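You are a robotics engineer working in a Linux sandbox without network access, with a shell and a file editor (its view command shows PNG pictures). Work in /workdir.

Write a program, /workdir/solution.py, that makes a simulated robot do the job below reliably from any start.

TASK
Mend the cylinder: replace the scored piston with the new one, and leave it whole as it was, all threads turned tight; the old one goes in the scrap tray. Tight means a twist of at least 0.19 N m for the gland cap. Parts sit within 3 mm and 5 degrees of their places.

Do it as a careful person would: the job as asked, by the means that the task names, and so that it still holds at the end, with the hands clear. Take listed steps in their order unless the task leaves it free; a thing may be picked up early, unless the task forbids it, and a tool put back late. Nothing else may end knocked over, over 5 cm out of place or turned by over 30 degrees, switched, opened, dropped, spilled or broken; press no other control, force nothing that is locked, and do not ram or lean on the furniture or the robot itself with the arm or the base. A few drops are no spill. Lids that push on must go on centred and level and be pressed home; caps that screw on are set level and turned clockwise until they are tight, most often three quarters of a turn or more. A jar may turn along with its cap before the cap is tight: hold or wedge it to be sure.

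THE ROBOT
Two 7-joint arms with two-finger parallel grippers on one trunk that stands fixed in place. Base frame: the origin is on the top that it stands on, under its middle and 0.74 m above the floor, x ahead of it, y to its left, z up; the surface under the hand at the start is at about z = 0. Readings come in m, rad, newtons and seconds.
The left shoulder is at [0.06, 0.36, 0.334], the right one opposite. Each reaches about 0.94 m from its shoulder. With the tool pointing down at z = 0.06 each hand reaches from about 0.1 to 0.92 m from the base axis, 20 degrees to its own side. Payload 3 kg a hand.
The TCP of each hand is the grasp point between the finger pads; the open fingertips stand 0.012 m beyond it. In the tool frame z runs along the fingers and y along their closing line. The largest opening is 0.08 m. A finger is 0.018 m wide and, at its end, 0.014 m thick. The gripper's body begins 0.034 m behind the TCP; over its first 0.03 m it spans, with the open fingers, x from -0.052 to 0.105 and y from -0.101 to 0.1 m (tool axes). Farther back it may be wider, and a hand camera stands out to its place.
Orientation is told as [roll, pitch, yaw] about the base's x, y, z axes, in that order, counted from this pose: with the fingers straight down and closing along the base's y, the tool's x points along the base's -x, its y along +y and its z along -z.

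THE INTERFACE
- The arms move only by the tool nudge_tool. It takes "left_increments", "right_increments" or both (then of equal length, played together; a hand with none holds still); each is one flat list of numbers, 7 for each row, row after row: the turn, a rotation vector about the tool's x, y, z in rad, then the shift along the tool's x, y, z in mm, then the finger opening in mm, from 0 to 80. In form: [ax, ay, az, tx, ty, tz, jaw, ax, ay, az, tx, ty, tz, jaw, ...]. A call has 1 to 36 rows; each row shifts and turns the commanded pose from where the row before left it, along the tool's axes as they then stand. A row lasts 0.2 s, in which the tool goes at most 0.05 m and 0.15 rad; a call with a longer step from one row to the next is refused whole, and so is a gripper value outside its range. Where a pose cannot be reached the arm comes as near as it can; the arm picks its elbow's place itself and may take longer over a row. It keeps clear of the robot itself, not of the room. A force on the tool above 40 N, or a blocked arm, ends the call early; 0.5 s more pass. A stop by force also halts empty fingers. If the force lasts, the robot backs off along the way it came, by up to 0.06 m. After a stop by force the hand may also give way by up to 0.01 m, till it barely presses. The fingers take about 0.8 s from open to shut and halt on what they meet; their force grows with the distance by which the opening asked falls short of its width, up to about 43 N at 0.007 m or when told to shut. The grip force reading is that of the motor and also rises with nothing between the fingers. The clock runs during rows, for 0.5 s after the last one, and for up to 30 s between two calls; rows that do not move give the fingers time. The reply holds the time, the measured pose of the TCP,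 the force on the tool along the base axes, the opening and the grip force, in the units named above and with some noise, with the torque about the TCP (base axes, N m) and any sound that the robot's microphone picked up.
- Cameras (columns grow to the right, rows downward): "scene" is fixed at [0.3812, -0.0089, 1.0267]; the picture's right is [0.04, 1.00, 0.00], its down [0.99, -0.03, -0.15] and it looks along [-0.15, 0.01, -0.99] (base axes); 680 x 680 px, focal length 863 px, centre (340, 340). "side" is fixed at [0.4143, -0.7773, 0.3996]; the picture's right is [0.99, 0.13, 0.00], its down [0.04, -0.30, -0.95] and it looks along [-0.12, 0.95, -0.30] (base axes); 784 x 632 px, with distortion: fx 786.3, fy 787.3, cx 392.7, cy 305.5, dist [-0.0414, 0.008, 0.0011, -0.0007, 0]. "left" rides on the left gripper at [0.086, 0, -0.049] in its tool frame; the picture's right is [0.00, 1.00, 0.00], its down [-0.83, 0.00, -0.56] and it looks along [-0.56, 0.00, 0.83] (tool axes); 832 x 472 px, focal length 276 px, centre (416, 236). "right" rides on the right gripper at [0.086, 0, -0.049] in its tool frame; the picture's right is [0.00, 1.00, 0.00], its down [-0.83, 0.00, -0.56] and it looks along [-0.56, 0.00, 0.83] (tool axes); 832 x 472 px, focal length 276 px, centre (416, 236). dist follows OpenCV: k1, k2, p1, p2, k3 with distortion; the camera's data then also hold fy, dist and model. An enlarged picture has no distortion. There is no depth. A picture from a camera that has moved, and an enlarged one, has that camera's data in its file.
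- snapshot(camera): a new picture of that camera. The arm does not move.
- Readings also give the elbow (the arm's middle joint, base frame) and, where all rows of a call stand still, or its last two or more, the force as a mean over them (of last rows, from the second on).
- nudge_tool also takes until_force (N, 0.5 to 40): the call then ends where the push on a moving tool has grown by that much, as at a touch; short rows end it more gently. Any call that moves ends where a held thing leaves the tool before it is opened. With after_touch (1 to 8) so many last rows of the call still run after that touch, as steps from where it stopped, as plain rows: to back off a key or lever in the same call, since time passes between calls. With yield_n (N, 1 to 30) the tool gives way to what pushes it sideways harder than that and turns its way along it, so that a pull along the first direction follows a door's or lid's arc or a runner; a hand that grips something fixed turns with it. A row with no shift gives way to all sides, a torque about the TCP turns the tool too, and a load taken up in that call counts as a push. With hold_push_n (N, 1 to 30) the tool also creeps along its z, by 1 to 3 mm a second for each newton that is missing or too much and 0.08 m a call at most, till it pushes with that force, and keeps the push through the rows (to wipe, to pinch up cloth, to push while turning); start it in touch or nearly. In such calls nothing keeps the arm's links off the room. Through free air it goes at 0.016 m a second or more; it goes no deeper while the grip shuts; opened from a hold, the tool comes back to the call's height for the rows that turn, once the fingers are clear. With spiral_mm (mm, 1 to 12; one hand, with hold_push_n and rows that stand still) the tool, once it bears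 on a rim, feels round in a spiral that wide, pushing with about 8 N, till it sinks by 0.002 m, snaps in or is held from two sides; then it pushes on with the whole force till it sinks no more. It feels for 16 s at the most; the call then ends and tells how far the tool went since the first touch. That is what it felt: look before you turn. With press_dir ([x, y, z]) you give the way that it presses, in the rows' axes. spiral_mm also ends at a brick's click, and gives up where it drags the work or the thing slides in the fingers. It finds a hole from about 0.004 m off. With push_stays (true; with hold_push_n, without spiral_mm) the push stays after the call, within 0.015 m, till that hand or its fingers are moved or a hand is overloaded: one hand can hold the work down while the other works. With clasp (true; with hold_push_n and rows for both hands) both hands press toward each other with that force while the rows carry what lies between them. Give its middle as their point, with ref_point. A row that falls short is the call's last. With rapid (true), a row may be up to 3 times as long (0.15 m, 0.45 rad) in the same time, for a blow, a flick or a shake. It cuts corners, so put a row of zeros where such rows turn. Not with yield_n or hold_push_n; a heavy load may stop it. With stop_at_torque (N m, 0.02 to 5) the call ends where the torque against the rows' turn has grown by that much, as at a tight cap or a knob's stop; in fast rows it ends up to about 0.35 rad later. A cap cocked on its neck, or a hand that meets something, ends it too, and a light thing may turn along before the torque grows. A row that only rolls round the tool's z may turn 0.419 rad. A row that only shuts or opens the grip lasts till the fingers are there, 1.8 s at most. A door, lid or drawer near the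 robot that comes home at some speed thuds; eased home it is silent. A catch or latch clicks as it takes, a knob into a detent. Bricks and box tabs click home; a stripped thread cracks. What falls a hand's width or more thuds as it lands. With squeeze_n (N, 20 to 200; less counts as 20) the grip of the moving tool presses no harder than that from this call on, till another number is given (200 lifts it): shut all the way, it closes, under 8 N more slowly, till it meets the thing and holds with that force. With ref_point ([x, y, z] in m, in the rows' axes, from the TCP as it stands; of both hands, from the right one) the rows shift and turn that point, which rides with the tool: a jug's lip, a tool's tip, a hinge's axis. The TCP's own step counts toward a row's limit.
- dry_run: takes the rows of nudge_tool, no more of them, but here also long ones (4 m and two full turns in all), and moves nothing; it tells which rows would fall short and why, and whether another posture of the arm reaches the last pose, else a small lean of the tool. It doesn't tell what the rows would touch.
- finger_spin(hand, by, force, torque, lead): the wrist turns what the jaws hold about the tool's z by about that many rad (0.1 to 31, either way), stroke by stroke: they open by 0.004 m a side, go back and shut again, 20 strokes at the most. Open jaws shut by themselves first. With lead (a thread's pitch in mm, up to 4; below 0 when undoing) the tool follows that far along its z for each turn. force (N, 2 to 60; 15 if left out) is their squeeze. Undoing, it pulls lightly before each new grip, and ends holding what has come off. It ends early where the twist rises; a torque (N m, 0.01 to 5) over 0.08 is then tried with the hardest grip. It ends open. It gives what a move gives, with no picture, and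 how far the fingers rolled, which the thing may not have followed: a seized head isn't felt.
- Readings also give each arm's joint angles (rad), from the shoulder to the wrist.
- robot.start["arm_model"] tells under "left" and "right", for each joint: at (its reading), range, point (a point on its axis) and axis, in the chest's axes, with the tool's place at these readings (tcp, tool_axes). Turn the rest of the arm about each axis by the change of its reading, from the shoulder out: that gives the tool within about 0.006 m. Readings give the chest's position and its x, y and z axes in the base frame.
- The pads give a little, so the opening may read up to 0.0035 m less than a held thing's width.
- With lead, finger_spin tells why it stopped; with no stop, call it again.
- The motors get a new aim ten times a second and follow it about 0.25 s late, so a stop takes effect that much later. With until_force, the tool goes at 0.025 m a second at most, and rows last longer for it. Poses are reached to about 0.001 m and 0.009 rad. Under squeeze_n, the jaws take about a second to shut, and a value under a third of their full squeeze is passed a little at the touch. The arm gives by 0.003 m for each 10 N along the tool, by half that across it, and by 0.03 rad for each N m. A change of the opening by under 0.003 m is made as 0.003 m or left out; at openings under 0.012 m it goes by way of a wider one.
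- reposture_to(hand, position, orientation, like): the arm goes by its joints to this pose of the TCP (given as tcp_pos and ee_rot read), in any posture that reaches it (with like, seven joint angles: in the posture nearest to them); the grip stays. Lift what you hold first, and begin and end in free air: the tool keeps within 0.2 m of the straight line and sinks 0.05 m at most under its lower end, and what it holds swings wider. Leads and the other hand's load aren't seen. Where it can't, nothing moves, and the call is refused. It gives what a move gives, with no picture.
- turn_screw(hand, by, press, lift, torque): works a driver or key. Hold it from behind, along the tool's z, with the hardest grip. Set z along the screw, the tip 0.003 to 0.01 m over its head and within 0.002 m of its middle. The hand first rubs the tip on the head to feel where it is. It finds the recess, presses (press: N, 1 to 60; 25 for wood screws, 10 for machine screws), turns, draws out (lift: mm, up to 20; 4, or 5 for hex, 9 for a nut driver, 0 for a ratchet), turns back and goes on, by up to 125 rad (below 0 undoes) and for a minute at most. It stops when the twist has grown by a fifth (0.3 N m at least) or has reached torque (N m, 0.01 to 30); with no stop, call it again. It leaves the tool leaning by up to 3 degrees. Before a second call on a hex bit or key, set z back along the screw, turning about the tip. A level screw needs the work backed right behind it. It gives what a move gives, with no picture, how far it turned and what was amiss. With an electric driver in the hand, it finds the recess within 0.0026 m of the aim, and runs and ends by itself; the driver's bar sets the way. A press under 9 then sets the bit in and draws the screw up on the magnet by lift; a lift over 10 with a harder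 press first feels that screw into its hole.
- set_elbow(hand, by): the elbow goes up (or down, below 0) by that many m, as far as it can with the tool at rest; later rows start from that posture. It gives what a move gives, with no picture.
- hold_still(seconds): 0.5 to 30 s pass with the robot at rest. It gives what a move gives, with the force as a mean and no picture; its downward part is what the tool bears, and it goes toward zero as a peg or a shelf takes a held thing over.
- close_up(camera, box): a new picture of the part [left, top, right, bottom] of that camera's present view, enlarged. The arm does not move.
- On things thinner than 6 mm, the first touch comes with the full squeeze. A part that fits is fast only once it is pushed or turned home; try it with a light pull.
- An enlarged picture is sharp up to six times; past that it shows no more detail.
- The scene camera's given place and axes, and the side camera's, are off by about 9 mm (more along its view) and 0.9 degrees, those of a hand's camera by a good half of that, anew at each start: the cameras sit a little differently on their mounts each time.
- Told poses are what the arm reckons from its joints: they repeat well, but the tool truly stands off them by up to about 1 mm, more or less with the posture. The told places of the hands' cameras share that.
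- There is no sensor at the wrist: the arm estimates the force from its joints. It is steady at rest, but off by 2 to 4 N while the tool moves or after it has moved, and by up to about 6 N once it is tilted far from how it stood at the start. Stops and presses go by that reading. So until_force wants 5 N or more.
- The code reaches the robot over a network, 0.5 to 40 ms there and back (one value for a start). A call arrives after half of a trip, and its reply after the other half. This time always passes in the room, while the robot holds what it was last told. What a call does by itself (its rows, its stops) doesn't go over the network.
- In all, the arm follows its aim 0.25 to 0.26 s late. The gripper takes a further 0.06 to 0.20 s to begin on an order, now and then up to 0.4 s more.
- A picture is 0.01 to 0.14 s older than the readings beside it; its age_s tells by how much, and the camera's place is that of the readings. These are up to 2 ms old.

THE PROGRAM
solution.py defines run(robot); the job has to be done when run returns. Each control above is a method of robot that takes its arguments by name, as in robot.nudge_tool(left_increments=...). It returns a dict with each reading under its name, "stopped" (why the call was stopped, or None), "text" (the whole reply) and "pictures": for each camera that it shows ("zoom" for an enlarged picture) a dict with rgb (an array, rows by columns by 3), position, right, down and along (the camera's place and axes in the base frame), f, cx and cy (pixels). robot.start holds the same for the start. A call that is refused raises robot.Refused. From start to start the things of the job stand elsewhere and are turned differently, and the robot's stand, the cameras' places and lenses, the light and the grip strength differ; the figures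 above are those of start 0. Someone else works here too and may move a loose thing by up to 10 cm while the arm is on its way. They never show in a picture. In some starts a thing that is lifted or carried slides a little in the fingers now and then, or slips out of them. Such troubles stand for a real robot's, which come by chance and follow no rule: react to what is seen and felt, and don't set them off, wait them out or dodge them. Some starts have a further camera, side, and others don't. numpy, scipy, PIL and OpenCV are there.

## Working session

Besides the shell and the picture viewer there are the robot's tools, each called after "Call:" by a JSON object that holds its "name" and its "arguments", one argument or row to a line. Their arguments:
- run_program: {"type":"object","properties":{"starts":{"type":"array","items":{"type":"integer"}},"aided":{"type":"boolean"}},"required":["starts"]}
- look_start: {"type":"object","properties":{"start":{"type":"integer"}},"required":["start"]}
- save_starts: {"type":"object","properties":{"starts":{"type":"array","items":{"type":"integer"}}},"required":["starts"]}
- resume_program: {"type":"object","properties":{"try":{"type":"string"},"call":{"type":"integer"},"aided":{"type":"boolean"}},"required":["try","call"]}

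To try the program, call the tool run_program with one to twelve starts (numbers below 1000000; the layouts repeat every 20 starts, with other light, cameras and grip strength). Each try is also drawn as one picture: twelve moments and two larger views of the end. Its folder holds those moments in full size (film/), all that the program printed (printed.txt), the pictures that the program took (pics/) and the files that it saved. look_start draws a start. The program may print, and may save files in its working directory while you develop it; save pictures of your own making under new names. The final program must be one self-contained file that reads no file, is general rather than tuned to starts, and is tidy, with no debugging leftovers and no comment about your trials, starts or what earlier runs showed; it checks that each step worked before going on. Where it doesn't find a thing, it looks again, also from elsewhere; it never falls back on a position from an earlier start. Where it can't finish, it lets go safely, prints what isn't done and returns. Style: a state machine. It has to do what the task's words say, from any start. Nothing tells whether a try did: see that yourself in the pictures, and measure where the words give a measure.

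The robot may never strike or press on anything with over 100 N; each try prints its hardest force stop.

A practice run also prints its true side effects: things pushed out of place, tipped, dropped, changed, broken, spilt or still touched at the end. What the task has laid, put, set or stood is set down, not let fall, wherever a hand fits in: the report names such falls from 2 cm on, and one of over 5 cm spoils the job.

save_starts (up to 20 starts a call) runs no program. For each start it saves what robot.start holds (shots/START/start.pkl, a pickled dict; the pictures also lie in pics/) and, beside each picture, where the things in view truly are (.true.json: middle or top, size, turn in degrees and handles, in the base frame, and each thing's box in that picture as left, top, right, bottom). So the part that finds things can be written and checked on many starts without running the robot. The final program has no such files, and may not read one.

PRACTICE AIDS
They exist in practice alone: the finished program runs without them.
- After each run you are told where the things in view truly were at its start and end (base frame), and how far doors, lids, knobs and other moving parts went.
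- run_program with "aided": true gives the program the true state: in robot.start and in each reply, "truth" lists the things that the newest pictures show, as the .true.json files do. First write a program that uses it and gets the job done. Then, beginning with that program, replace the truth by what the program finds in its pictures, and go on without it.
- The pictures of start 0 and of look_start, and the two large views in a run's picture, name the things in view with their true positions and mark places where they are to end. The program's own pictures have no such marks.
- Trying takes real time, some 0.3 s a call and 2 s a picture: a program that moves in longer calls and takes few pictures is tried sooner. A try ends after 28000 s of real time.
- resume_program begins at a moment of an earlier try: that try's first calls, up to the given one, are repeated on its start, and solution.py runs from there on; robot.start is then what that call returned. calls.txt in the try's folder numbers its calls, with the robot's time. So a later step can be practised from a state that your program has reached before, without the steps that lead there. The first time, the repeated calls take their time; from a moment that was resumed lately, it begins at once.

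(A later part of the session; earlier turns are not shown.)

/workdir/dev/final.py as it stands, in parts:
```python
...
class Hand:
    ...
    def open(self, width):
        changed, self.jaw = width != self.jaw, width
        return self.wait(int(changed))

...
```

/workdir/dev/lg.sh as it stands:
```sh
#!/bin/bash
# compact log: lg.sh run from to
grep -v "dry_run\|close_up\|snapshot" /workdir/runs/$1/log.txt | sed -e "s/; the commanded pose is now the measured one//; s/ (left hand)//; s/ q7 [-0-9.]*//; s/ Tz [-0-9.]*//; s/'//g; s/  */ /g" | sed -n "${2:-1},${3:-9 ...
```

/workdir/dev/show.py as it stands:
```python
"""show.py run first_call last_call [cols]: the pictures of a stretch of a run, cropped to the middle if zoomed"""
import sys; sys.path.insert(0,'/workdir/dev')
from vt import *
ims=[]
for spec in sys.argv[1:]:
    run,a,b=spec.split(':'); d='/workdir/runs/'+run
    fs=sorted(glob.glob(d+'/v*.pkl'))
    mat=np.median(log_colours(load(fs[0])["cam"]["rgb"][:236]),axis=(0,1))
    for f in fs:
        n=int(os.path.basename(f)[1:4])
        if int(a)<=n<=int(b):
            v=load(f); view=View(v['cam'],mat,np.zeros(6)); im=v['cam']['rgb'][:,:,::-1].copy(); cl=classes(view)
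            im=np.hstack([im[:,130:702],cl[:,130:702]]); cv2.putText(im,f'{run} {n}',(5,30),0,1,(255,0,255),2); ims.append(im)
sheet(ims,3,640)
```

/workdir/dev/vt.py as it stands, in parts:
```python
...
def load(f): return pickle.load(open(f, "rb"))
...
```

Call:
{"name": "run_program", "arguments": {
  "starts": [21,22,23,25,26,28,29,30,32,33,34,38],
  "aided": true
}}

```text
start 21: the program ran to its end; ended at 533 s after 446 calls; force stops 0; side effects: none; picture: runs/020_start21/film.png
truly, at the start (base frame, m): new piston middle [0.256, -0.097, 0.047], turned 63.0 degrees; gland cap middle [0.335, 0.0, 0.087], turned -90.0 degrees; scored piston middle [0.335, 0.0, 0.073], turned -90.0 degrees; scrap tray top [0.37, 0.22, 0.004], turned -90.0 degrees; leaflet middle [0.623, -0.053, 0.133], turned -101.0 degrees; scrap tray middle [0.37, 0.22, 0.018], turned -90.0 degrees
truly, at the end (base frame, m): new piston middle [0.335, 0.0, 0.073], turned 11.0 degrees; gland cap middle [0.335, 0.0, 0.087], turned 123.0 degrees; scored piston middle [0.364, 0.225, 0.018], turned 92.0 degrees; scrap tray top [0.37, 0.22, 0.004], turned -90.0 degrees; leaflet middle [0.623, -0.053, 0.133], turned -101.0 degrees; scrap tray middle [0.37, 0.22, 0.018], turned -90.0 degrees
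PUT_DOWN: the held thing left the tool (injected)
SCRAP: the held thing left the tool (injected)
TAKE: the held thing left the tool (injected)
ASSESS: the gland cap is nowhere to be seen
TAKE: the arm fell short
ASSESS: the gland cap is nowhere to be seen
ASSESS: the gland cap is nowhere to be seen
Done: the new piston is in, the cap is tight and the scored piston is in the scrap tray.
prep asse meas unsc put_ DROP reco asse take scra DROP reco asse take scra asse take DROP reco asse take inse asse reco asse take reco asse reco asse reco asse take put_ asse take put_ asse take seat tigh tw0.31 tw0.69 asse calls 446 t 532.6

start 22: the program ran to its end; ended at 362 s after 231 calls; force stops 0; side effects: none; picture: runs/020_start22/film.png
truly, at the start (base frame, m): new piston middle [0.226, -0.187, 0.047], turned -146.0 degrees; gland cap middle [0.285, 0.0, 0.087], turned -90.0 degrees; scored piston middle [0.285, 0.0, 0.073], turned -90.0 degrees; scrap tray top [0.32, 0.22, 0.004], turned -90.0 degrees; leaflet middle [0.557, -0.1, 0.133], turned -107.0 degrees; scrap tray middle [0.32, 0.22, 0.018], turned -90.0 degrees
truly, at the end (base frame, m): new piston middle [0.285, 0.0, 0.073], turned 174.0 degrees; gland cap middle [0.285, 0.0, 0.087], turned -74.0 degrees; scored piston middle [0.34, 0.22, 0.051], turned -96.0 degrees; scrap tray top [0.32, 0.22, 0.004], turned -90.0 degrees; leaflet middle [0.557, -0.1, 0.133], turned -107.0 degrees; scrap tray middle [0.32, 0.22, 0.018], turned -90.0 degrees
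PUT_DOWN: the held thing left the tool (injected)
TAKE: the held thing left the tool (injected)
TAKE: the held thing left the tool (injected)
TAKE: the gland cap is not where it was
Done: the new piston is in, the cap is tight and the scored piston is in the scrap tray.
prep asse meas unsc put_ DROP reco asse take DROP reco asse take scra asse take DROP reco asse take put_ asse take inse asse take reco asse take seat tigh tw0.59 asse calls 231 t 361.8

start 23: the program ran to its end; ended at 511 s after 378 calls; force stops 0; side effects: cc piston old was dropped, not set down; cc piston was dropped, not set down; picture: runs/020_start23/film.png
truly, at the start (base frame, m): new piston middle [0.276, -0.196, 0.047], turned 123.0 degrees; gland cap middle [0.335, -0.05, 0.087], turned -90.0 degrees; scored piston middle [0.335, -0.05, 0.073], turned -90.0 degrees; scrap tray top [0.37, 0.17, 0.004], turned -90.0 degrees; leaflet middle [0.594, -0.019, 0.133], turned -75.0 degrees; scrap tray middle [0.37, 0.17, 0.018], turned -90.0 degrees
truly, at the end (base frame, m): new piston middle [0.335, -0.05, 0.073], turned -149.0 degrees; gland cap middle [0.335, -0.05, 0.087], turned 17.0 degrees; scored piston middle [0.361, 0.173, 0.051], turned -145.0 degrees; scrap tray top [0.37, 0.172, 0.004], turned -90.0 degrees; leaflet middle [0.594, -0.019, 0.133], turned -75.0 degrees; scrap tray middle [0.37, 0.172, 0.018], turned -90.0 degrees
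SCRAP: the held thing left the tool (injected)
INSERT: the held thing left the tool (injected)
PUT_DOWN: stopped in row 8 (left hand): the held thing left the tool; the commanded pose is now the measured one
PUT_DOWN: stopped in row 24 (left hand): the held thing left the tool; the commanded pose is now the measured one
TAKE: stopped in row 5 (left hand): the held thing left the tool; the commanded pose is now the measured one
PUT_DOWN: the arm fell short
Done: the new piston is in, the cap is tight and the scored piston is in the scrap tray.
prep asse meas unsc put_ asse take scra DROP reco asse take scra asse take inse DROP reco asse take put_ reco asse take put_ reco asse take put_ asse take reco asse take put_ reco asse put_ asse take inse asse take seat tigh tw0.53 asse calls 378 t 510.6

start 25: the program ran to its end; ended at 281 s after 193 calls; force stops 0; side effects: none; picture: runs/020_start25/film.png
truly, at the start (base frame, m): new piston middle [0.339, -0.274, 0.047], turned -86.0 degrees; gland cap middle [0.235, -0.1, 0.087], turned -90.0 degrees; scored piston middle [0.235, -0.1, 0.073], turned -90.0 degrees; scrap tray top [0.27, 0.12, 0.004], turned -90.0 degrees; leaflet middle [0.54, -0.179, 0.133], turned -99.0 degrees
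truly, at the end (base frame, m): new piston middle [0.235, -0.1, 0.073], turned -85.0 degrees; gland cap middle [0.235, -0.1, 0.087], turned -13.0 degrees; scored piston middle [0.273, 0.125, 0.051], turned -90.0 degrees; scrap tray top [0.27, 0.12, 0.004], turned -90.0 degrees; scrap tray middle [0.27, 0.12, 0.018], turned -90.0 degrees; leaflet middle [0.54, -0.179, 0.133], turned -99.0 degrees
MEASURE: the cap does not look as it should
MEASURE: the cap does not look as it should
TAKE: the held thing left the tool (injected)
TAKE: the held thing left the tool (injected)
TAKE: the gland cap is not where it was
Done: the new piston is in, the cap is tight and the scored piston is in the scrap tray.
prep asse meas reco asse meas reco asse meas unsc put_ asse take DROP reco asse take scra asse take DROP reco asse take inse asse take reco asse take seat tigh tw0.03 tw0.50 asse calls 193 t 281.0

start 26: the program ran to its end; ended at 263 s after 161 calls; force stops 0; side effects: cc piston old was dropped, not set down; picture: runs/020_start26/film.png
truly, at the start (base frame, m): new piston middle [0.286, -0.237, 0.047], turned -153.0 degrees; gland cap middle [0.285, 0.0, 0.087], turned -90.0 degrees; scored piston middle [0.285, 0.0, 0.073], turned -90.0 degrees; scrap tray top [0.32, 0.22, 0.004], turned -90.0 degrees; leaflet middle [0.6, 0.05, 0.133], turned -106.0 degrees; scrap tray middle [0.32, 0.22, 0.018], turned -90.0 degrees
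truly, at the end (base frame, m): new piston middle [0.285, 0.0, 0.073], turned -150.0 degrees; gland cap middle [0.285, 0.0, 0.087], turned -47.0 degrees; scored piston middle [0.331, 0.251, 0.018], turned 77.0 degrees; scrap tray top [0.32, 0.222, 0.004], turned -90.0 degrees; leaflet middle [0.6, 0.05, 0.133], turned -106.0 degrees; scrap tray middle [0.32, 0.222, 0.018], turned -90.0 degrees
SCRAP: the held thing left the tool (injected)
TAKE: the held thing left the tool (injected)
TAKE: the held thing left the tool (injected)
Done: the new piston is in, the cap is tight and the scored piston is in the scrap tray.
prep asse meas unsc put_ asse take scra DROP reco asse take DROP reco asse take inse asse take DROP reco asse take seat tigh tw0.33 tw0.60 asse calls 161 t 262.8

start 28: the program ran to its end; ended at 413 s after 276 calls; force stops 0; side effects: none; picture: runs/020_start28/film.png
truly, at the start (base frame, m): new piston middle [0.373, -0.07, 0.047], turned 2.0 degrees; gland cap middle [0.285, 0.05, 0.087], turned -90.0 degrees; scored piston middle [0.285, 0.05, 0.073], turned -90.0 degrees; scrap tray top [0.32, 0.27, 0.004], turned -90.0 degrees; leaflet middle [0.556, 0.114, 0.133], turned -90.0 degrees; scrap tray middle [0.32, 0.27, 0.018], turned -90.0 degrees
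truly, at the end (base frame, m): new piston middle [0.285, 0.05, 0.073], turned 6.0 degrees; gland cap middle [0.285, 0.05, 0.087], turned -100.0 degrees; scored piston middle [0.334, 0.243, 0.051], turned -113.0 degrees; scrap tray top [0.32, 0.272, 0.004], turned -90.0 degrees; leaflet middle [0.556, 0.114, 0.133], turned -90.0 degrees
SCRAP: the held thing left the tool (injected)
TAKE: the scored piston is not where it was
TAKE: the scored piston is not where it was
TAKE: the held thing left the tool (injected)
Done: the new piston is in, the cap is tight and the scored piston is in the scrap tray.
prep asse meas unsc put_ asse take scra DROP reco asse take reco asse take reco asse take scra asse take DROP reco asse take inse asse take seat tigh tw0.29 tw0.67 asse calls 276 t 413.0

start 29: the program ran to its end; ended at 677 s after 646 calls; force stops 0; side effects: none; picture: runs/020_start29/film.png
truly, at the start (base frame, m): new piston middle [0.363, -0.161, 0.047], turned 96.0 degrees; gland cap middle [0.335, -0.05, 0.087], turned -90.0 degrees; scored piston middle [0.335, -0.05, 0.073], turned -90.0 degrees; scrap tray top [0.37, 0.17, 0.004], turned -90.0 degrees; leaflet middle [0.593, -0.168, 0.133], turned -93.0 degrees; scrap tray middle [0.37, 0.17, 0.018], turned -90.0 degrees
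truly, at the end (base frame, m): new piston middle [0.335, -0.05, 0.073], turned -129.0 degrees; gland cap middle [0.181, -0.002, 0.027], turned -158.0 degrees; scored piston middle [0.369, 0.174, 0.018], turned -107.0 degrees; scrap tray top [0.37, 0.17, 0.004], turned -90.0 degrees; scrap tray middle [0.37, 0.17, 0.018], turned -90.0 degrees; leaflet middle [0.593, -0.168, 0.133], turned -93.0 degrees
PUT_DOWN: the held thing left the tool (injected)
TAKE: the held thing left the tool (injected)
INSERT: the held thing left the tool (injected)
INSERT: stopped in row 6 (left hand): the held thing left the tool; the commanded pose is now the measured one
TAKE: the arm fell short
ASSESS: the arm fell short
ASSESS: the arm fell short
ASSESS: the arm fell short
ASSESS: the arm fell short
ASSESS: the arm fell short
ASSESS: the arm fell short
ASSESS: the arm fell short
ASSESS: the arm fell short
ASSESS: the arm fell short
ASSESS: the arm fell short
ASSESS: the arm fell short
ASSESS: the arm fell short
ASSESS: the arm fell short
ASSESS: the arm fell short
ASSESS: the arm fell short
ASSESS: the arm fell short
ASSESS: the arm fell short
ASSESS: the arm fell short
ASSESS: the arm fell short
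ASSESS: the arm fell short
ASSESS: the arm fell short
ASSESS: the arm fell short
ASSESS: the arm fell short
ASSESS: the arm fell short
ASSESS: the arm fell short
Not finished: the cap has not been put back and tightened.
prep asse meas unsc put_ DROP reco asse take DROP reco asse take scra asse take inse DROP reco asse take take put_ asse take put_ asse take inse reco asse take put_ asse take put_ asse take inse asse take put_ asse take reco asse reco asse reco asse reco asse reco asse reco asse reco asse reco asse reco asse reco asse reco asse reco asse reco asse reco asse reco asse reco asse reco asse reco asse reco asse reco asse reco asse reco asse reco asse reco asse reco asse reco reco calls 646 t 676.9

start 30: the program ran to its end; ended at 297 s after 188 calls; force stops 0; side effects: none; picture: runs/020_start30/film.png
truly, at the start (base frame, m): new piston middle [0.415, -0.124, 0.047], turned 164.0 degrees; gland cap middle [0.335, -0.05, 0.087], turned -90.0 degrees; scored piston middle [0.335, -0.05, 0.073], turned -90.0 degrees; scrap tray top [0.37, 0.17, 0.004], turned -90.0 degrees; leaflet middle [0.594, 0.007, 0.133], turned -83.0 degrees; scrap tray middle [0.37, 0.17, 0.018], turned -90.0 degrees
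truly, at the end (base frame, m): new piston middle [0.335, -0.05, 0.073], turned 164.0 degrees; gland cap middle [0.335, -0.05, 0.087], turned -13.0 degrees; scored piston middle [0.369, 0.165, 0.018], turned 10.0 degrees; scrap tray top [0.37, 0.17, 0.004], turned -90.0 degrees; leaflet middle [0.594, 0.007, 0.133], turned -83.0 degrees; scrap tray middle [0.37, 0.17, 0.018], turned -90.0 degrees
TAKE: the held thing left the tool (injected)
SCRAP: the arm fell short
SCRAP: the arm fell short
TAKE: the held thing left the tool (injected)
Done: the new piston is in, the cap is tight and the scored piston is in the scrap tray.
prep asse meas unsc put_ asse take DROP reco asse take scra reco asse scra reco asse scra asse take DROP reco asse take inse asse take seat tigh tw0.08 tw0.66 asse calls 188 t 296.4

start 32: the program ran to its end; ended at 320 s after 205 calls; force stops 0; side effects: cc scrap was pushed out of place; picture: runs/020_start32/film.png
truly, at the start (base frame, m): new piston middle [0.446, -0.182, 0.047], turned 90.0 degrees; gland cap middle [0.335, -0.05, 0.087], turned -90.0 degrees; scored piston middle [0.335, -0.05, 0.073], turned -90.0 degrees; scrap tray top [0.37, 0.17, 0.004], turned -90.0 degrees; leaflet middle [0.631, -0.156, 0.133], turned -97.0 degrees; scrap tray middle [0.37, 0.17, 0.018], turned -90.0 degrees
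truly, at the end (base frame, m): new piston middle [0.335, -0.05, 0.073], turned 90.0 degrees; gland cap middle [0.335, -0.05, 0.087], turned -4.0 degrees; scored piston middle [0.357, 0.277, 0.018], turned 84.0 degrees; scrap tray top [0.355, 0.274, 0.004], turned -180.0 degrees; leaflet middle [0.631, -0.156, 0.133], turned -97.0 degrees
SCRAP: the held thing left the tool (injected)
Done: the new piston is in, the cap is tight and the scored piston is in the scrap tray.
prep asse meas unsc put_ asse take scra DROP reco asse take take scra asse take scra asse take inse asse take seat tigh tw0.97 asse calls 205 t 319.1

start 33: the program ran to its end; ended at 577 s after 474 calls; force stops 0; side effects: cc piston was dropped, not set down; cc gland was dropped, not set down; picture: runs/020_start33/film.png
truly, at the start (base frame, m): new piston middle [0.23, -0.202, 0.047], turned 123.0 degrees; gland cap middle [0.335, -0.05, 0.087], turned -90.0 degrees; scored piston middle [0.335, -0.05, 0.073], turned -90.0 degrees; scrap tray top [0.37, 0.17, 0.004], turned -90.0 degrees; leaflet middle [0.513, -0.179, 0.133], turned -92.0 degrees; scrap tray middle [0.37, 0.17, 0.018], turned -90.0 degrees
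truly, at the end (base frame, m): new piston middle [0.335, -0.05, 0.073], turned -12.0 degrees; gland cap middle [0.335, -0.05, 0.087], turned -95.0 degrees; scored piston middle [0.371, 0.18, 0.051], turned -141.0 degrees; scrap tray top [0.371, 0.174, 0.004], turned -90.0 degrees; leaflet middle [0.513, -0.179, 0.133], turned -92.0 degrees; scrap tray middle [0.371, 0.174, 0.018], turned -90.0 degrees
SCRAP: the held thing left the tool (injected)
TAKE: the held thing left the tool (injected)
TAKE: stopped in row 5 (left hand): the held thing left the tool; the commanded pose is now the measured one
TAKE: stopped in row 8 (left hand): the held thing left the tool; the commanded pose is now the measured one
INSERT: stopped in row 8 (left hand): the held thing left the tool; the commanded pose is now the measured one
SEAT: the held thing left the tool (injected)
Done: the new piston is in, the cap is tight and the scored piston is in the scrap tray.
prep asse meas unsc put_ asse take scra DROP reco asse take scra asse take DROP reco asse take reco asse take reco asse take put_ asse take put_ asse take inse reco asse take put_ asse take inse asse take seat DROP reco asse take seat tigh tw0.18 tw0.31 tw0.63 asse calls 474 t 577.0

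start 34: the program ran to its end; ended at 472 s after 324 calls; force stops 0; side effects: none; picture: runs/020_start34/film.png
truly, at the start (base frame, m): new piston middle [0.249, -0.195, 0.047], turned 17.0 degrees; gland cap middle [0.235, -0.1, 0.087], turned -90.0 degrees; scored piston middle [0.235, -0.1, 0.073], turned -90.0 degrees; scrap tray top [0.27, 0.12, 0.004], turned -90.0 degrees; leaflet middle [0.521, -0.02, 0.133], turned -83.0 degrees; scrap tray middle [0.27, 0.12, 0.018], turned -90.0 degrees
truly, at the end (base frame, m): new piston middle [0.235, -0.1, 0.073], turned 101.0 degrees; gland cap middle [0.235, -0.1, 0.087], turned -60.0 degrees; scored piston middle [0.269, 0.123, 0.051], turned -90.0 degrees; scrap tray top [0.27, 0.12, 0.004], turned -90.0 degrees; leaflet middle [0.521, -0.02, 0.133], turned -83.0 degrees; scrap tray middle [0.27, 0.12, 0.018], turned -90.0 degrees
PUT_DOWN: the held thing left the tool (injected)
TAKE: stopped in row 5 (left hand): the held thing left the tool; the commanded pose is now the measured one
TAKE: the held thing left the tool (injected)
TAKE: the arm fell short
PUT_DOWN: stopped in row 3 (left hand): the arm was blocked (arm near the robot's body); the commanded pose is now the measured one
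Done: the new piston is in, the cap is tight and the scored piston is in the scrap tray.
prep asse meas unsc put_ DROP reco asse take scra asse take reco asse take DROP reco asse take reco asse take put_ reco asse put_ asse take inse asse take put_ asse take seat tigh tw0.62 asse calls 324 t 471.6

start 38: the program ran to its end; ended at 635 s after 427 calls; force stops 0; side effects: none; picture: runs/020_start38/film.png
truly, at the start (base frame, m): new piston middle [0.449, -0.025, 0.047], turned -172.0 degrees; gland cap middle [0.335, 0.0, 0.087], turned -90.0 degrees; scored piston middle [0.335, 0.0, 0.073], turned -90.0 degrees; scrap tray top [0.37, 0.22, 0.004], turned -90.0 degrees; leaflet middle [0.609, -0.077, 0.133], turned -87.0 degrees; scrap tray middle [0.37, 0.22, 0.018], turned -90.0 degrees
truly, at the end (base frame, m): new piston middle [0.335, 0.0, 0.073], turned -81.0 degrees; gland cap middle [0.335, 0.0, 0.087], turned 154.0 degrees; scored piston middle [0.371, 0.223, 0.018], turned 125.0 degrees; scrap tray top [0.369, 0.221, 0.004], turned -90.0 degrees; leaflet middle [0.616, -0.078, 0.133], turned -87.0 degrees; scrap tray middle [0.369, 0.221, 0.018], turned -90.0 degrees
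PUT_DOWN: the held thing left the tool (injected)
TAKE: the held thing left the tool (injected)
PUT_DOWN: the held thing left the tool (injected)
TAKE: the new piston is not where it was
PUT_DOWN: the arm fell short
Done: the new piston is in, the cap is tight and the scored piston is in the scrap tray.
prep asse meas unsc put_ DROP reco asse take DROP reco asse take scra asse take put_ DROP reco asse take reco asse take put_ asse take put_ reco asse put_ asse take inse asse take put_ asse take put_ asse take seat tigh tw0.35 tw0.71 asse calls 427 t 634.2
```

```bash
cd /workdir; dev/lg.sh 020_start25 1 32 200; python3 dev/show.py 020_start25:8:26
```

```text
chaos plan {scored piston: 4, new piston: 5} late cap False
== prepare wanted None cpu 0.5
1 r t 1.8 [0.4505, -0.5999, 0.4001] [0.003, -0.002, -0.499] F [1.5, 1.5, 0.1] op 0.0799 0.1 
== assess wanted None cpu 0.5
2 l t 4.7 [0.2999, -0.0307, 0.3601] [0.002, 0.18, 0.004] F [0.5, -1.0, -1.0] op 0.0799 0.0 
 cap_on_cylinder foot [ 0.2276 -0.1058 0.0863] axis [0. 0. 1.] tilt 0 score 0.91 
 fit_level new piston foot [ 0.2058 -0.0876 0. ] axis [0. 0. 1.] tilt 0 score 0.40 centre [ 0.2058 -0.0876 0.047 ]
 fit_level new piston foot [ 0.3358 -0.2894 0. ] axis [0. 0. 1.] tilt 0 score 0.68 centre [ 0.3358 -0.2894 0.047 ]
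== measure wanted None cpu 2.2
9 l t 8.6 [0.2266, -0.1093, 0.1466] [0.002, -0.002, -0.004] F [0.3, -1.2, 0.0] op 0.0799 0.1 
10 l t 10.2 [0.2265, -0.1094, 0.1464] [0.0, 0.0, -1.506] F [0.6, -1.2, -1.3] op 0.0799 0.0 
 cap_on_cylinder foot [ 0.2227 -0.1038 0.0705] axis [0. 0. 1.] tilt 0 score 0.39 
 XXX Trouble(the cap does not look as it should)
== recover wanted None cpu 2.5
13 l t 11.1 [0.2265, -0.1094, 0.1465] [0.0, -0.002, -1.503] F [0.6, -1.3, -1.3] op 0.0799 0.2 
14 l t 11.9 [0.2264, -0.1093, 0.1477] [0.0, -0.002, -1.503] F [0.3, -1.4, -1.6] op 0.0799 0.1 
== assess wanted None cpu 2.5
15 l t 15.4 [0.3008, -0.0301, 0.3605] [0.003, 0.176, -0.003] F [-0.2, -0.8, -1.0] op 0.0799 0.1 
 cap_on_cylinder foot [ 0.2274 -0.1055 0.0872] axis [0. 0. 1.] tilt 0 score 0.91 
 fit_level new piston foot [ 0.2061 -0.0874 0. ] axis [0. 0. 1.] tilt 0 score 0.39 centre [ 0.2061 -0.0874 0.047 ]
 fit_level new piston foot [ 0.3355 -0.2893 0. ] axis [0. 0. 1.] tilt 0 score 0.71 centre [ 0.3355 -0.2893 0.047 ]
== measure wanted None cpu 3.6
22 l t 18.7 [0.227, -0.1081, 0.1468] [0.002, 0.004, -0.004] F [0.5, -0.9, -0.2] op 0.0799 0.1 
23 l t 20.2 [0.2268, -0.1081, 0.1467] [0.002, 0.003, -1.569] F [-0.5, -1.1, -0.4] op 0.0799 0.0 
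 cap_on_cylinder foot [ 0.2225 -0.1009 0.0723] axis [0. 0. 1.] tilt 0 score 0.40 
 XXX Trouble(the cap does not look as it should)
== recover wanted None cpu 3.8
26 l t 21.3 [0.2267, -0.1081, 0.1468] [0.002, 0.003, -1.566] F [-0.6, -1.1, -0.4] op 0.0799 0.1 
27 l t 22.0 [0.2262, -0.1084, 0.1479] [0.002, 0.003, -1.566] F [-0.1, -1.2, -0.9] op 0.0799 0.1 
== assess wanted None cpu 3.8
28 l t 25.5 [0.3011, -0.0295, 0.3596] [0.002, 0.185, 0.0] F [0.3, -0.8, -1.4] op 0.0799 0.1 
 cap_on_cylinder foot [ 0.2274 -0.1057 0.0874] axis [0. 0. 1.] tilt 0 score 0.91 
```

View /workdir/pics/m.png

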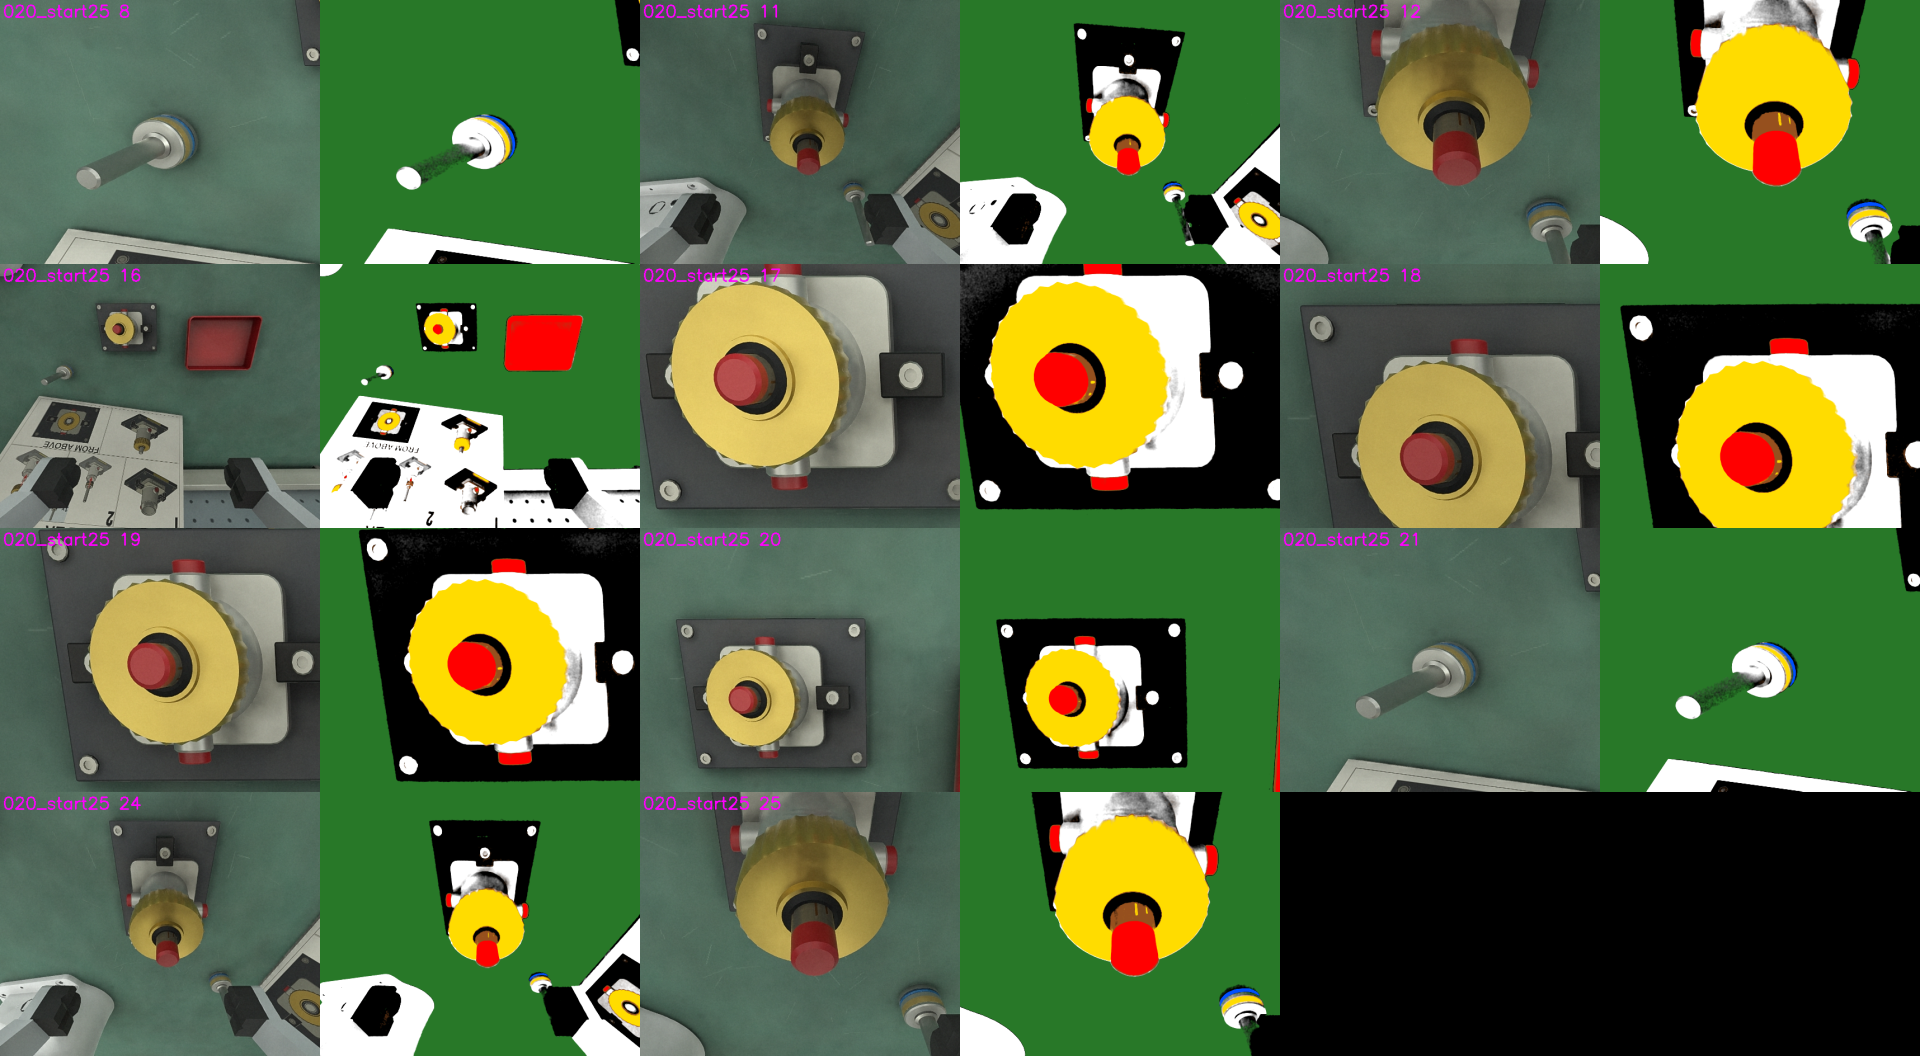

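```bash
cd /workdir; n=$(grep -n "XXX Trouble('the arm fell short" runs/020_start29/log.txt | head -1 | cut -d: -f1); sed -n "$((n-60)),$((n+22))p" runs/020_start29/log.txt | grep -v "fit_\|close_up\|snapshot" | cut -c1-220
```

```text
== take wanted gland cap cpu 173.3
553 dry_run left hand would fall short: row 10, 11, 12, 13, 14 (row 10: the arm would meet the robot's body; short by 0.037 m and 0.419 rad; no clear posture reac
554 dry_run left hand would fall short: row 4, 5, 6, 7 (row 4: the arm would meet the robot's body; short by 0.006 m and 0.017 rad; another posture of the arm rea
555 dry_run left hand would fall short: row 9, 10, 11, 12 (row 9: the arm would meet the robot's body; short by 0.024 m and 0.262 rad; no clear posture reaches th
556 dry_run left hand would fall short: row 4, 5 (row 4: the arm would meet the robot's body; short by 0.125 m and 0.0 rad; another posture of the arm reaches the
557 dry_run left hand would fall short: row 9, 10, 11, 12 (row 9: the arm would meet the robot's body; short by 0.006 m and 0.052 rad; another posture of the arm 
558 dry_run left hand would fall short: row 4, 5 (row 4: the arm would meet the robot's body; short by 0.124 m and 0.0 rad; another posture of the arm reaches the
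559 dry_run left hand would fall short: row 10 (row 10: the arm would meet the robot's body; short by 0.022 m and 0.0 rad; another posture of the arm reaches the 
560 dry_run left hand would fall short: row 4, 5 (row 4: the arm would meet the robot's body; short by 0.096 m and 0.0 rad; another posture of the arm reaches the
561 dry_run left hand would fall short: row 10 (row 10: the arm would meet the robot's body; short by 0.042 m and 0.0 rad; another posture of the arm reaches the 
562 dry_run every row is in reach
    choose  cost 10.99 pos [ 0.0538 -0.0645  0.0271] yaw -4.16 pitch -0.18 grip (0.015, 0.054) then None 
563 l   t 580.1 [0.053, -0.0645, 0.1101] [0.0, -0.181, 2.122] F [0.0, -1.8, -0.2] Tz 0.09 op 0.0798 0.0 q7 -1.937  
564 l   t 581.0 [0.0536, -0.0649, 0.0802] [0.002, -0.178, 2.124] F [0.8, -1.9, 1.4] Tz 0.06 op 0.0798 0.0 q7 -1.909  
567 l   t 582.5 [0.0567, -0.0626, 0.08] [0.002, -0.178, 2.133] F [0.6, -1.3, 0.0] Tz -0.03 op 0.0798 0.1 q7 -1.908  
570 l   t 583.9 [0.0562, -0.0625, 0.0799] [0.002, -0.178, 2.15] F [1.7, -1.9, 0.6] Tz -0.1 op 0.0798 0.1 q7 -1.892  
571 l   t 584.8 [0.0562, -0.0625, 0.0799] [0.002, -0.178, 2.15] F [1.7, -1.8, 0.6] Tz -0.11 op 0.0698 0.1 q7 -1.892  
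572 l  {'until_force': 7.0} t 589.9 [0.056, -0.0625, 0.0276] [0.002, -0.178, 2.15] F [1.6, -2.1, 1.9] Tz -0.05 op 0.0698 0.1 q7 -1.84  
573 l  {'squeeze_n': 200} t 591.5 [0.056, -0.0625, 0.0275] [0.002, -0.178, 2.15] F [1.5, -2.2, 1.9] Tz -0.07 op 0.0542 30.6 q7 -1.84  
574 l   t 593.7 [0.0562, -0.0629, 0.1622] [0.0, -0.18, 2.15] F [1.3, -0.3, -0.2] Tz -0.06 op 0.0542 30.8 q7 -1.969  
== put_down wanted gland cap cpu 174.5
575 dry_run every row is in reach
    choose  cost 12.02 pos [0.1796 0.0009 0.027 ] yaw -4.32 pitch -0.19 grip (0.015, 0.054) then -4.32 
576 l   t 598.7 [0.1794, 0.0011, 0.1614] [-0.004, -0.195, 1.962] F [0.5, -2.2, 1.2] Tz -0.09 op 0.054 30.0 q7 -2.374  
577 l   t 599.8 [0.1795, 0.0012, 0.0718] [-0.004, -0.194, 1.962] F [-0.3, -1.6, 0.4] Tz 0.02 op 0.054 30.4 q7 -2.293  
578 l  {'until_force': 6} t 604.1 [0.1794, 0.0006, 0.0273] [-0.002, -0.195, 1.964] F [3.1, -3.0, 0.2] Tz 0.05 op 0.054 30.7 q7 -2.244 stopped in row 19 (left hand): TOUCH 
579 l   t 606.8 [0.1796, 0.0, 0.1487] [-0.002, -0.194, 1.962] F [2.2, -0.2, 0.7] Tz -0.13 op 0.07 0.0 q7 -2.375  
== assess wanted gland cap cpu 177.0
580 l   t 614.8 [0.3009, -0.0302, 0.3594] [-0.002, 0.181, 0.002] F [1.9, -0.3, 0.4] Tz -0.26 op 0.08 0.0 q7 1.122  
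    cap_on_cylinder  foot [ 0.3275 -0.0487  0.1024] axis [0. 0. 1.] tilt 0 score 0.05 
585 dry_run every row is in reach
586 l   t 619.8 [0.3211, -0.2075, 0.3394] [-0.002, 0.45, 0.002] F [3.1, -0.4, 0.4] Tz 0.01 op 0.08 0.1 q7 0.752  
    cap_on_cylinder  foot [ 0.3251 -0.0491  0.0751] axis [0. 0. 1.] tilt 0 score 0.05 
== take wanted gland cap cpu 187.3
590 dry_run left hand would fall short: row 10, 11, 12, 13, 14 (row 10: joint 2, 7 at its end (1 is at the shoulder); short by 0.025 m and 0.401 rad; another post
591 dry_run left hand would fall short: row 5 (row 5: the arm would meet the robot's body; short by 0.011 m and 0.0 rad; another posture of the arm reaches the la
592 dry_run every row is in reach
    choose  cost 4.47 pos [ 0.1774 -0.0016  0.0271] yaw -4.32 pitch 0.70 grip (0.015, 0.054) then None 
593 l   t 635.2 [0.1855, -0.0124, 0.1808] [0.199, 0.626, 2.253] F [2.0, 0.8, 0.3] Tz 0.18 op 0.08 0.1 q7 -3.341  
594 l   t 636.0 [0.1835, -0.0113, 0.1801] [0.15, 0.646, 2.184] F [1.6, 0.9, 1.3] Tz 0.22 op 0.08 0.0 q7 -3.428  
   XXX Trouble('the arm fell short')
== recover wanted gland cap cpu 187.4
595 l   t 636.7 [0.1836, -0.0114, 0.1801] [0.152, 0.644, 2.185] F [1.6, 1.0, 1.3] Tz 0.21 op 0.08 0.1 q7 -3.428  
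== assess wanted gland cap cpu 187.4
596 l   t 638.6 [0.2021, -0.0143, 0.2061] [0.451, 0.331, 2.859] F [2.3, 0.2, 0.9] Tz 0.2 op 0.08 0.1 q7 -3.663  
   XXX Trouble('the arm fell short')
== recover wanted gland cap cpu 187.4
597 l   t 639.4 [0.2022, -0.0143, 0.206] [0.45, 0.331, 2.857] F [2.3, 0.3, 0.9] Tz 0.2 op 0.08 0.1 q7 -3.663  
== assess wanted gland cap cpu 187.4
598 l   t 640.4 [0.2032, -0.014, 0.2067] [0.462, 0.307, 2.915] F [2.2, 1.0, 0.2] Tz 0.09 op 0.08 0.1 q7 -3.662  
   XXX Trouble('the arm fell short')
== recover wanted gland cap cpu 187.5
599 l   t 641.1 [0.2032, -0.0139, 0.2066] [0.461, 0.307, 2.915] F [2.1, 1.0, 0.2] Tz 0.09 op 0.08 0.0 q7 -3.663  
== assess wanted gland cap cpu 187.5
600 l   t 641.9 [0.2035, -0.0147, 0.2072] [0.476, 0.288, 2.95] F [2.2, 0.0, 0.9] Tz 0.29 op 0.08 0.0 q7 -3.623  
   XXX Trouble('the arm fell short')
== recover wanted gland cap cpu 187.5
601 l   t 642.6 [0.2035, -0.0147, 0.2074] [0.476, 0.288, 2.95] F [2.1, 0.1, 0.7] Tz 0.28 op 0.08 0.1 q7 -3.622  
== assess wanted gland cap cpu 187.5
602 l   t 643.7 [0.2109, -0.0158, 0.2188] [0.492, 0.122, -3.075] F [2.6, 1.9, 0.7] Tz 0.02 op 0.08 0.0 q7 -3.641  
   XXX Trouble('the arm fell short')
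== recover wanted gland cap cpu 187.5
603 l   t 644.5 [0.2108, -0.0159, 0.2188] [0.492, 0.122, -3.075] F [2.6, 1.9, 0.7] Tz 0.02 op 0.08 0.2 q7 -3.643  
```

```bash
cd /workdir; dev/lg.sh 020_start32 | grep -v "fit_fallen\|cap_on\|gland\|new piston\|fit_level scored piston.*score 0.[0-4]\|score 0.00" | sed -n 38,105p | cut -c1-200
```

```text
48 l t 76.6 [0.3355, -0.0493, 0.1578] [-0.002, 0.0, 0.002] F [0.9, -0.3, -0.6] op 0.0297 0.1 
49 l {until_force: 7.0} t 81.8 [0.3352, -0.0501, 0.1064] [-0.002, 0.0, 0.002] F [-0.1, -0.7, 0.0] op 0.0297 0.0 
50 l {squeeze_n: 200} t 82.9 [0.3352, -0.0501, 0.1062] [-0.002, 0.0, 0.002] F [0.1, -1.0, 0.0] op 0.014 26.2 
51 l t 85.0 [0.335, -0.0497, 0.2157] [0.0, 0.0, 0.002] F [0.6, 0.5, -1.4] op 0.014 25.6 
== scrap wanted scored piston cpu 4.0
 choose cost 0.00 pos [0.3717 0.1733 0.084 ] yaw 0.00 pitch 0.00 grip (0.08, 0.014) then None 
 CHAOS drop scored piston row 1
53 l t 87.9 [0.3459, 0.0195, 0.2154] [-0.002, 0.0, 0.002] F [2.5, -0.8, 0.3] op 0.0 20.4 
 !!! scored piston world [ 0.335 -0.049 0.182] -> [0.442 0.205 0.014] rel [-0. 0.001 0.034] -> [-0.096 0.186 0.201] tilt 98 yaw 168.0
 !!! scrap tray world [0.37 0.17 0.018] -> [0.369 0.193 0.018] rel [-0.035 0.22 0.198] -> [-0.023 0.174 0.197] tilt 0 yaw -87.0
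 XXX Trouble(the held thing left the tool (injected))
== recover wanted scored piston cpu 4.1
54 l t 88.6 [0.3459, 0.0195, 0.2154] [-0.002, 0.0, 0.002] F [2.4, -0.7, 0.3] op 0.0 20.3 
== assess wanted scored piston cpu 4.1
55 l t 91.0 [0.2993, -0.0303, 0.3602] [0.002, 0.178, -0.005] F [0.8, 0.7, 1.6] op 0.08 0.1 
65 l t 95.8 [0.3302, -0.1738, 0.3392] [0.004, 0.449, 0.003] F [-1.6, 1.2, 0.5] op 0.08 0.2 
 fit_jointly scored piston foot [0.4469 0.2538 0.0226] axis [-0.08 -0.98 -0.17] tilt 100 score 0.57 centre [0.443 0.2076 0.0148]
 fit_jointly scored piston foot [ 0.3156 -0.0638 0.121 ] axis [ 0.6 0.19 -0.78] tilt 141 score 0.39 centre [ 0.3437 -0.0549 0.0845]
71 l t 104.0 [0.3907, 0.2274, 0.3405] [0.004, 0.449, 0.005] F [-0.6, 0.1, 1.1] op 0.08 0.0 
 fit_jointly scored piston foot [0.4469 0.2508 0.0198] axis [-0.1 -0.99 -0.12] tilt 97 score 0.62 centre [0.4421 0.2045 0.014 ]
 fit_jointly scored piston foot [0.4465 0.2506 0.0202] axis [-0.1 -0.99 -0.14] tilt 98 score 0.65 centre [0.4419 0.2043 0.0136]
77 l t 110.8 [0.4299, -0.004, 0.3602] [0.002, 0.649, 0.004] F [-1.6, 0.0, 1.4] op 0.08 0.0 
 fit_jointly scored piston foot [0.4454 0.2526 0.02 ] axis [-0.09 -0.99 -0.13] tilt 98 score 0.63 centre [0.4412 0.2062 0.0138]
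 fit_jointly scored piston foot [0.4462 0.2533 0.0217] axis [-0.09 -0.98 -0.16] tilt 99 score 0.66 centre [0.4419 0.2071 0.0143]
 fit_jointly scored piston foot [0.4454 0.2508 0.0231] axis [-0.09 -0.99 -0.12] tilt 97 score 0.70 centre [0.441 0.2044 0.0173]
== take wanted scored piston cpu 23.7
 choose cost 1.11 pos [0.4379 0.1718 0.0145] yaw -1.67 pitch 0.00 grip (0.08, 0.014) then None 
83 l t 123.0 [0.4382, 0.1719, 0.0665] [0.0, 0.0, -1.67] F [0.7, 2.2, 0.3] op 0.08 0.0 
 fit_level scored piston foot [0.445 0.2521 0.0231] axis [-0.05 -0.99 -0.12] tilt 97 score 0.76 centre [0.4426 0.2055 0.0173]
86 l t 124.2 [0.4422, 0.1727, 0.0666] [0.002, 0.0, -1.629] F [-0.8, -0.4, 0.6] op 0.08 0.1 
 fit_level scored piston foot [0.4451 0.2523 0.0231] axis [-0.06 -0.99 -0.12] tilt 97 score 0.76 centre [0.4424 0.2058 0.0173]
89 l t 125.4 [0.441, 0.1728, 0.0666] [0.002, 0.0, -1.629] F [0.2, -0.7, 1.0] op 0.08 0.1 
== take wanted scored piston cpu 24.4
 choose cost 1.38 pos [0.4445 0.2414 0.0217] yaw -1.63 pitch 0.00 grip (0.011, 0.036) then None 
91 l t 127.9 [0.4451, 0.2412, 0.0737] [0.002, 0.0, -1.63] F [0.5, 1.3, -0.3] op 0.08 0.2 
 fit_level scored piston foot [0.4454 0.2556 0.0231] axis [-0.06 -0.99 -0.12] tilt 97 score 0.76 centre [0.4423 0.209 0.0173]
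94 l t 129.1 [0.445, 0.2448, 0.0737] [0.002, 0.0, -1.637] F [0.8, 0.8, 0.3] op 0.08 0.1 
 fit_level scored piston foot [0.4457 0.2556 0.0231] axis [-0.06 -0.99 -0.12] tilt 97 score 0.76 centre [0.4427 0.2091 0.0173]
97 l t 130.3 [0.445, 0.2449, 0.0737] [0.002, 0.0, -1.637] F [0.8, 0.8, 0.2] op 0.08 0.2 
98 l t 131.4 [0.445, 0.2448, 0.0736] [0.002, 0.0, -1.637] F [0.8, 0.9, 0.2] op 0.052 0.1 
99 l {until_force: 7.0} t 136.6 [0.4448, 0.2445, 0.0221] [0.002, 0.0, -1.637] F [0.3, -0.1, 1.5] op 0.052 0.0 
100 l {squeeze_n: 200} t 142.2 [0.4447, 0.2444, 0.0221] [0.004, 0.002, -1.637] F [-0.3, -0.6, 1.0] op 0.038 26.1 
 !!! scrap tray world [0.369 0.193 0.018] -> [0.365 0.199 0.018] rel [-0.056 -0.072 0.004] -> [-0.051 -0.077 0.004] tilt 0 yaw -94.0
101 l t 144.3 [0.4451, 0.2451, 0.1536] [0.003, 0.004, -1.637] F [0.3, 0.8, -2.6] op 0.038 26.2 
== scrap wanted scored piston cpu 25.0
 choose cost 10.42 pos [0.4077 0.1969 0.0237] yaw -3.14 pitch 0.03 grip (0.011, 0.036) then None 
103 l t 147.6 [0.4076, 0.1966, 0.1544] [0.005, 0.026, -3.138] F [-0.2, 1.5, -2.8] op 0.038 26.3 
104 l t 148.8 [0.4068, 0.1966, 0.0687] [0.0, 0.028, -3.14] F [1.8, 1.8, -3.4] op 0.038 26.1 
105 l {until_force: 6} t 153.5 [0.4073, 0.197, 0.0224] [0.001, 0.023, -3.14] F [0.9, 0.1, -0.7] op 0.038 26.0 stopped in row 21: TOUCH 
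106 l t 156.3 [0.4075, 0.1973, 0.1473] [-0.002, 0.026, -3.14] F [0.9, -0.2, 1.5] op 0.052 0.1 
== assess wanted scored piston cpu 25.2
107 l t 162.6 [0.3003, -0.03, 0.3595] [0.0, 0.178, 0.005] F [0.3, 0.3, -0.9] op 0.08 0.1 
119 l t 169.5 [0.3301, -0.1727, 0.3395] [0.004, 0.447, -0.001] F [-1.0, 1.3, -0.2] op 0.08 0.0 
 fit_jointly scored piston foot [0.4116 0.1959 0.0237] axis [-0.98 0.01 -0.18] tilt 100 score 0.72 centre [0.3654 0.1964 0.0153]
== take wanted scored piston cpu 35.2
 choose cost 3.36 pos [0.4008 0.196 0.0427] yaw -1.58 pitch 0.00 grip (0.011, 0.022) then None 
126 l t 179.3 [0.4003, 0.1961, 0.095] [-0.002, 0.002, -1.581] F [1.0, 0.4, 1.2] op 0.08 0.0 
 fit_level scored piston foot [0.4116 0.1935 0.0237] axis [-0.98 0.03 -0.18] tilt 100 score 0.57 centre [0.3653 0.1949 0.0153]
129 l t 180.5 [0.4002, 0.194, 0.0951] [-0.002, 0.002, -1.601] F [-0.2, 0.5, 1.7] op 0.08 0.1 
 fit_level scored piston foot [0.4116 0.1934 0.0237] axis [-0.98 0.03 -0.18] tilt 100 score 0.58 centre [0.3654 0.1948 0.0153]
132 l t 181.7 [0.4002, 0.194, 0.0951] [-0.002, 0.002, -1.598] F [-0.2, 0.4, 1.8] op 0.08 0.1 
133 l t 182.8 [0.401, 0.1934, 0.0948] [-0.002, 0.002, -1.598] F [0.3, 1.3, 0.8] op 0.0377 0.0 
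134 l {until_force: 7.0} t 188.0 [0.4008, 0.1933, 0.0429] [-0.002, 0.002, -1.598] F [2.2, 1.4, 0.6] op 0.0377 0.0 
135 l {squeeze_n: 200} t 189.1 [0.4009, 0.1933, 0.043] [-0.002, 0.002, -1.598] F [2.6, 1.4, 0.9] op 0.0216 26.3 
136 l t 191.3 [0.4004, 0.1943, 0.1742] [-0.002, 0.003, -1.598] F [-0.1, 0.0, -0.7] op 0.0216 26.6 
== scrap wanted scored piston cpu 35.9
 choose cost 10.46 pos [0.3927 0.2756 0.043 ] yaw -1.57 pitch 0.00 grip (0.011, 0.022) then None 
138 l t 193.4 [0.3927, 0.2755, 0.1743] [0.004, -0.003, -1.567] F [0.2, -0.5, -0.8] op 0.0216 25.3 
```

```bash
cd /workdir; python3 - <<'E'
import pickle, cv2, numpy as np, glob
ims=[]
for n in (56,84,95,108,127):
    f=glob.glob(f"runs/020_start32/v{n:03d}_*.pkl")
    if not f: print("none",n); continue
    v=pickle.load(open(f[0],"rb")); im=v["cam"]["rgb"][:,:,::-1].copy(); cv2.putText(im,str(n),(5,30),0,1,(255,0,255),2); ims.append(im)
    print(n,[(t['name'],t.get('centre'),t['yaw']) for t in v["truth"] if 'centre' in t and t['name'] in ('scrap tray','scored piston')])
ims=[cv2.resize(i,(832,472)) for i in ims]+[np.zeros((472,832,3),np.uint8)]*2
cv2.imwrite("pics/m.png",np.vstack([np.hstack(ims[k:k+2]) for k in (0,2,4)]))
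E
grep "!!!" runs/020_start32/log.txt | cut -c1-200
```

```text
56 [('scored piston', [0.442, 0.205, 0.014], 168.0), ('scrap tray', [0.369, 0.193, 0.018], -87.0)]
84 [('scored piston', [0.442, 0.205, 0.014], 168.0), ('scrap tray', [0.369, 0.193, 0.018], -87.0)]
95 [('scored piston', [0.442, 0.205, 0.014], 168.0), ('scrap tray', [0.369, 0.193, 0.018], -87.0)]
108 [('scored piston', [0.366, 0.196, 0.014], 84.0)]
127 [('scored piston', [0.366, 0.196, 0.014], 84.0), ('scrap tray', [0.356, 0.273, 0.018], -180.0)]
   !!! scored piston world [ 0.335 -0.049  0.182] -> [0.442 0.205 0.014] rel [-0.     0.001  0.034] -> [-0.096  0.186  0.201] tilt 98 yaw 168.0
   !!! scrap tray world [0.37  0.17  0.018] -> [0.369 0.193 0.018] rel [-0.035  0.22   0.198] -> [-0.023  0.174  0.197] tilt 0 yaw -87.0
   !!! scrap tray world [0.369 0.193 0.018] -> [0.365 0.199 0.018] rel [-0.056 -0.072  0.004] -> [-0.051 -0.077  0.004] tilt 0 yaw -94.0
```

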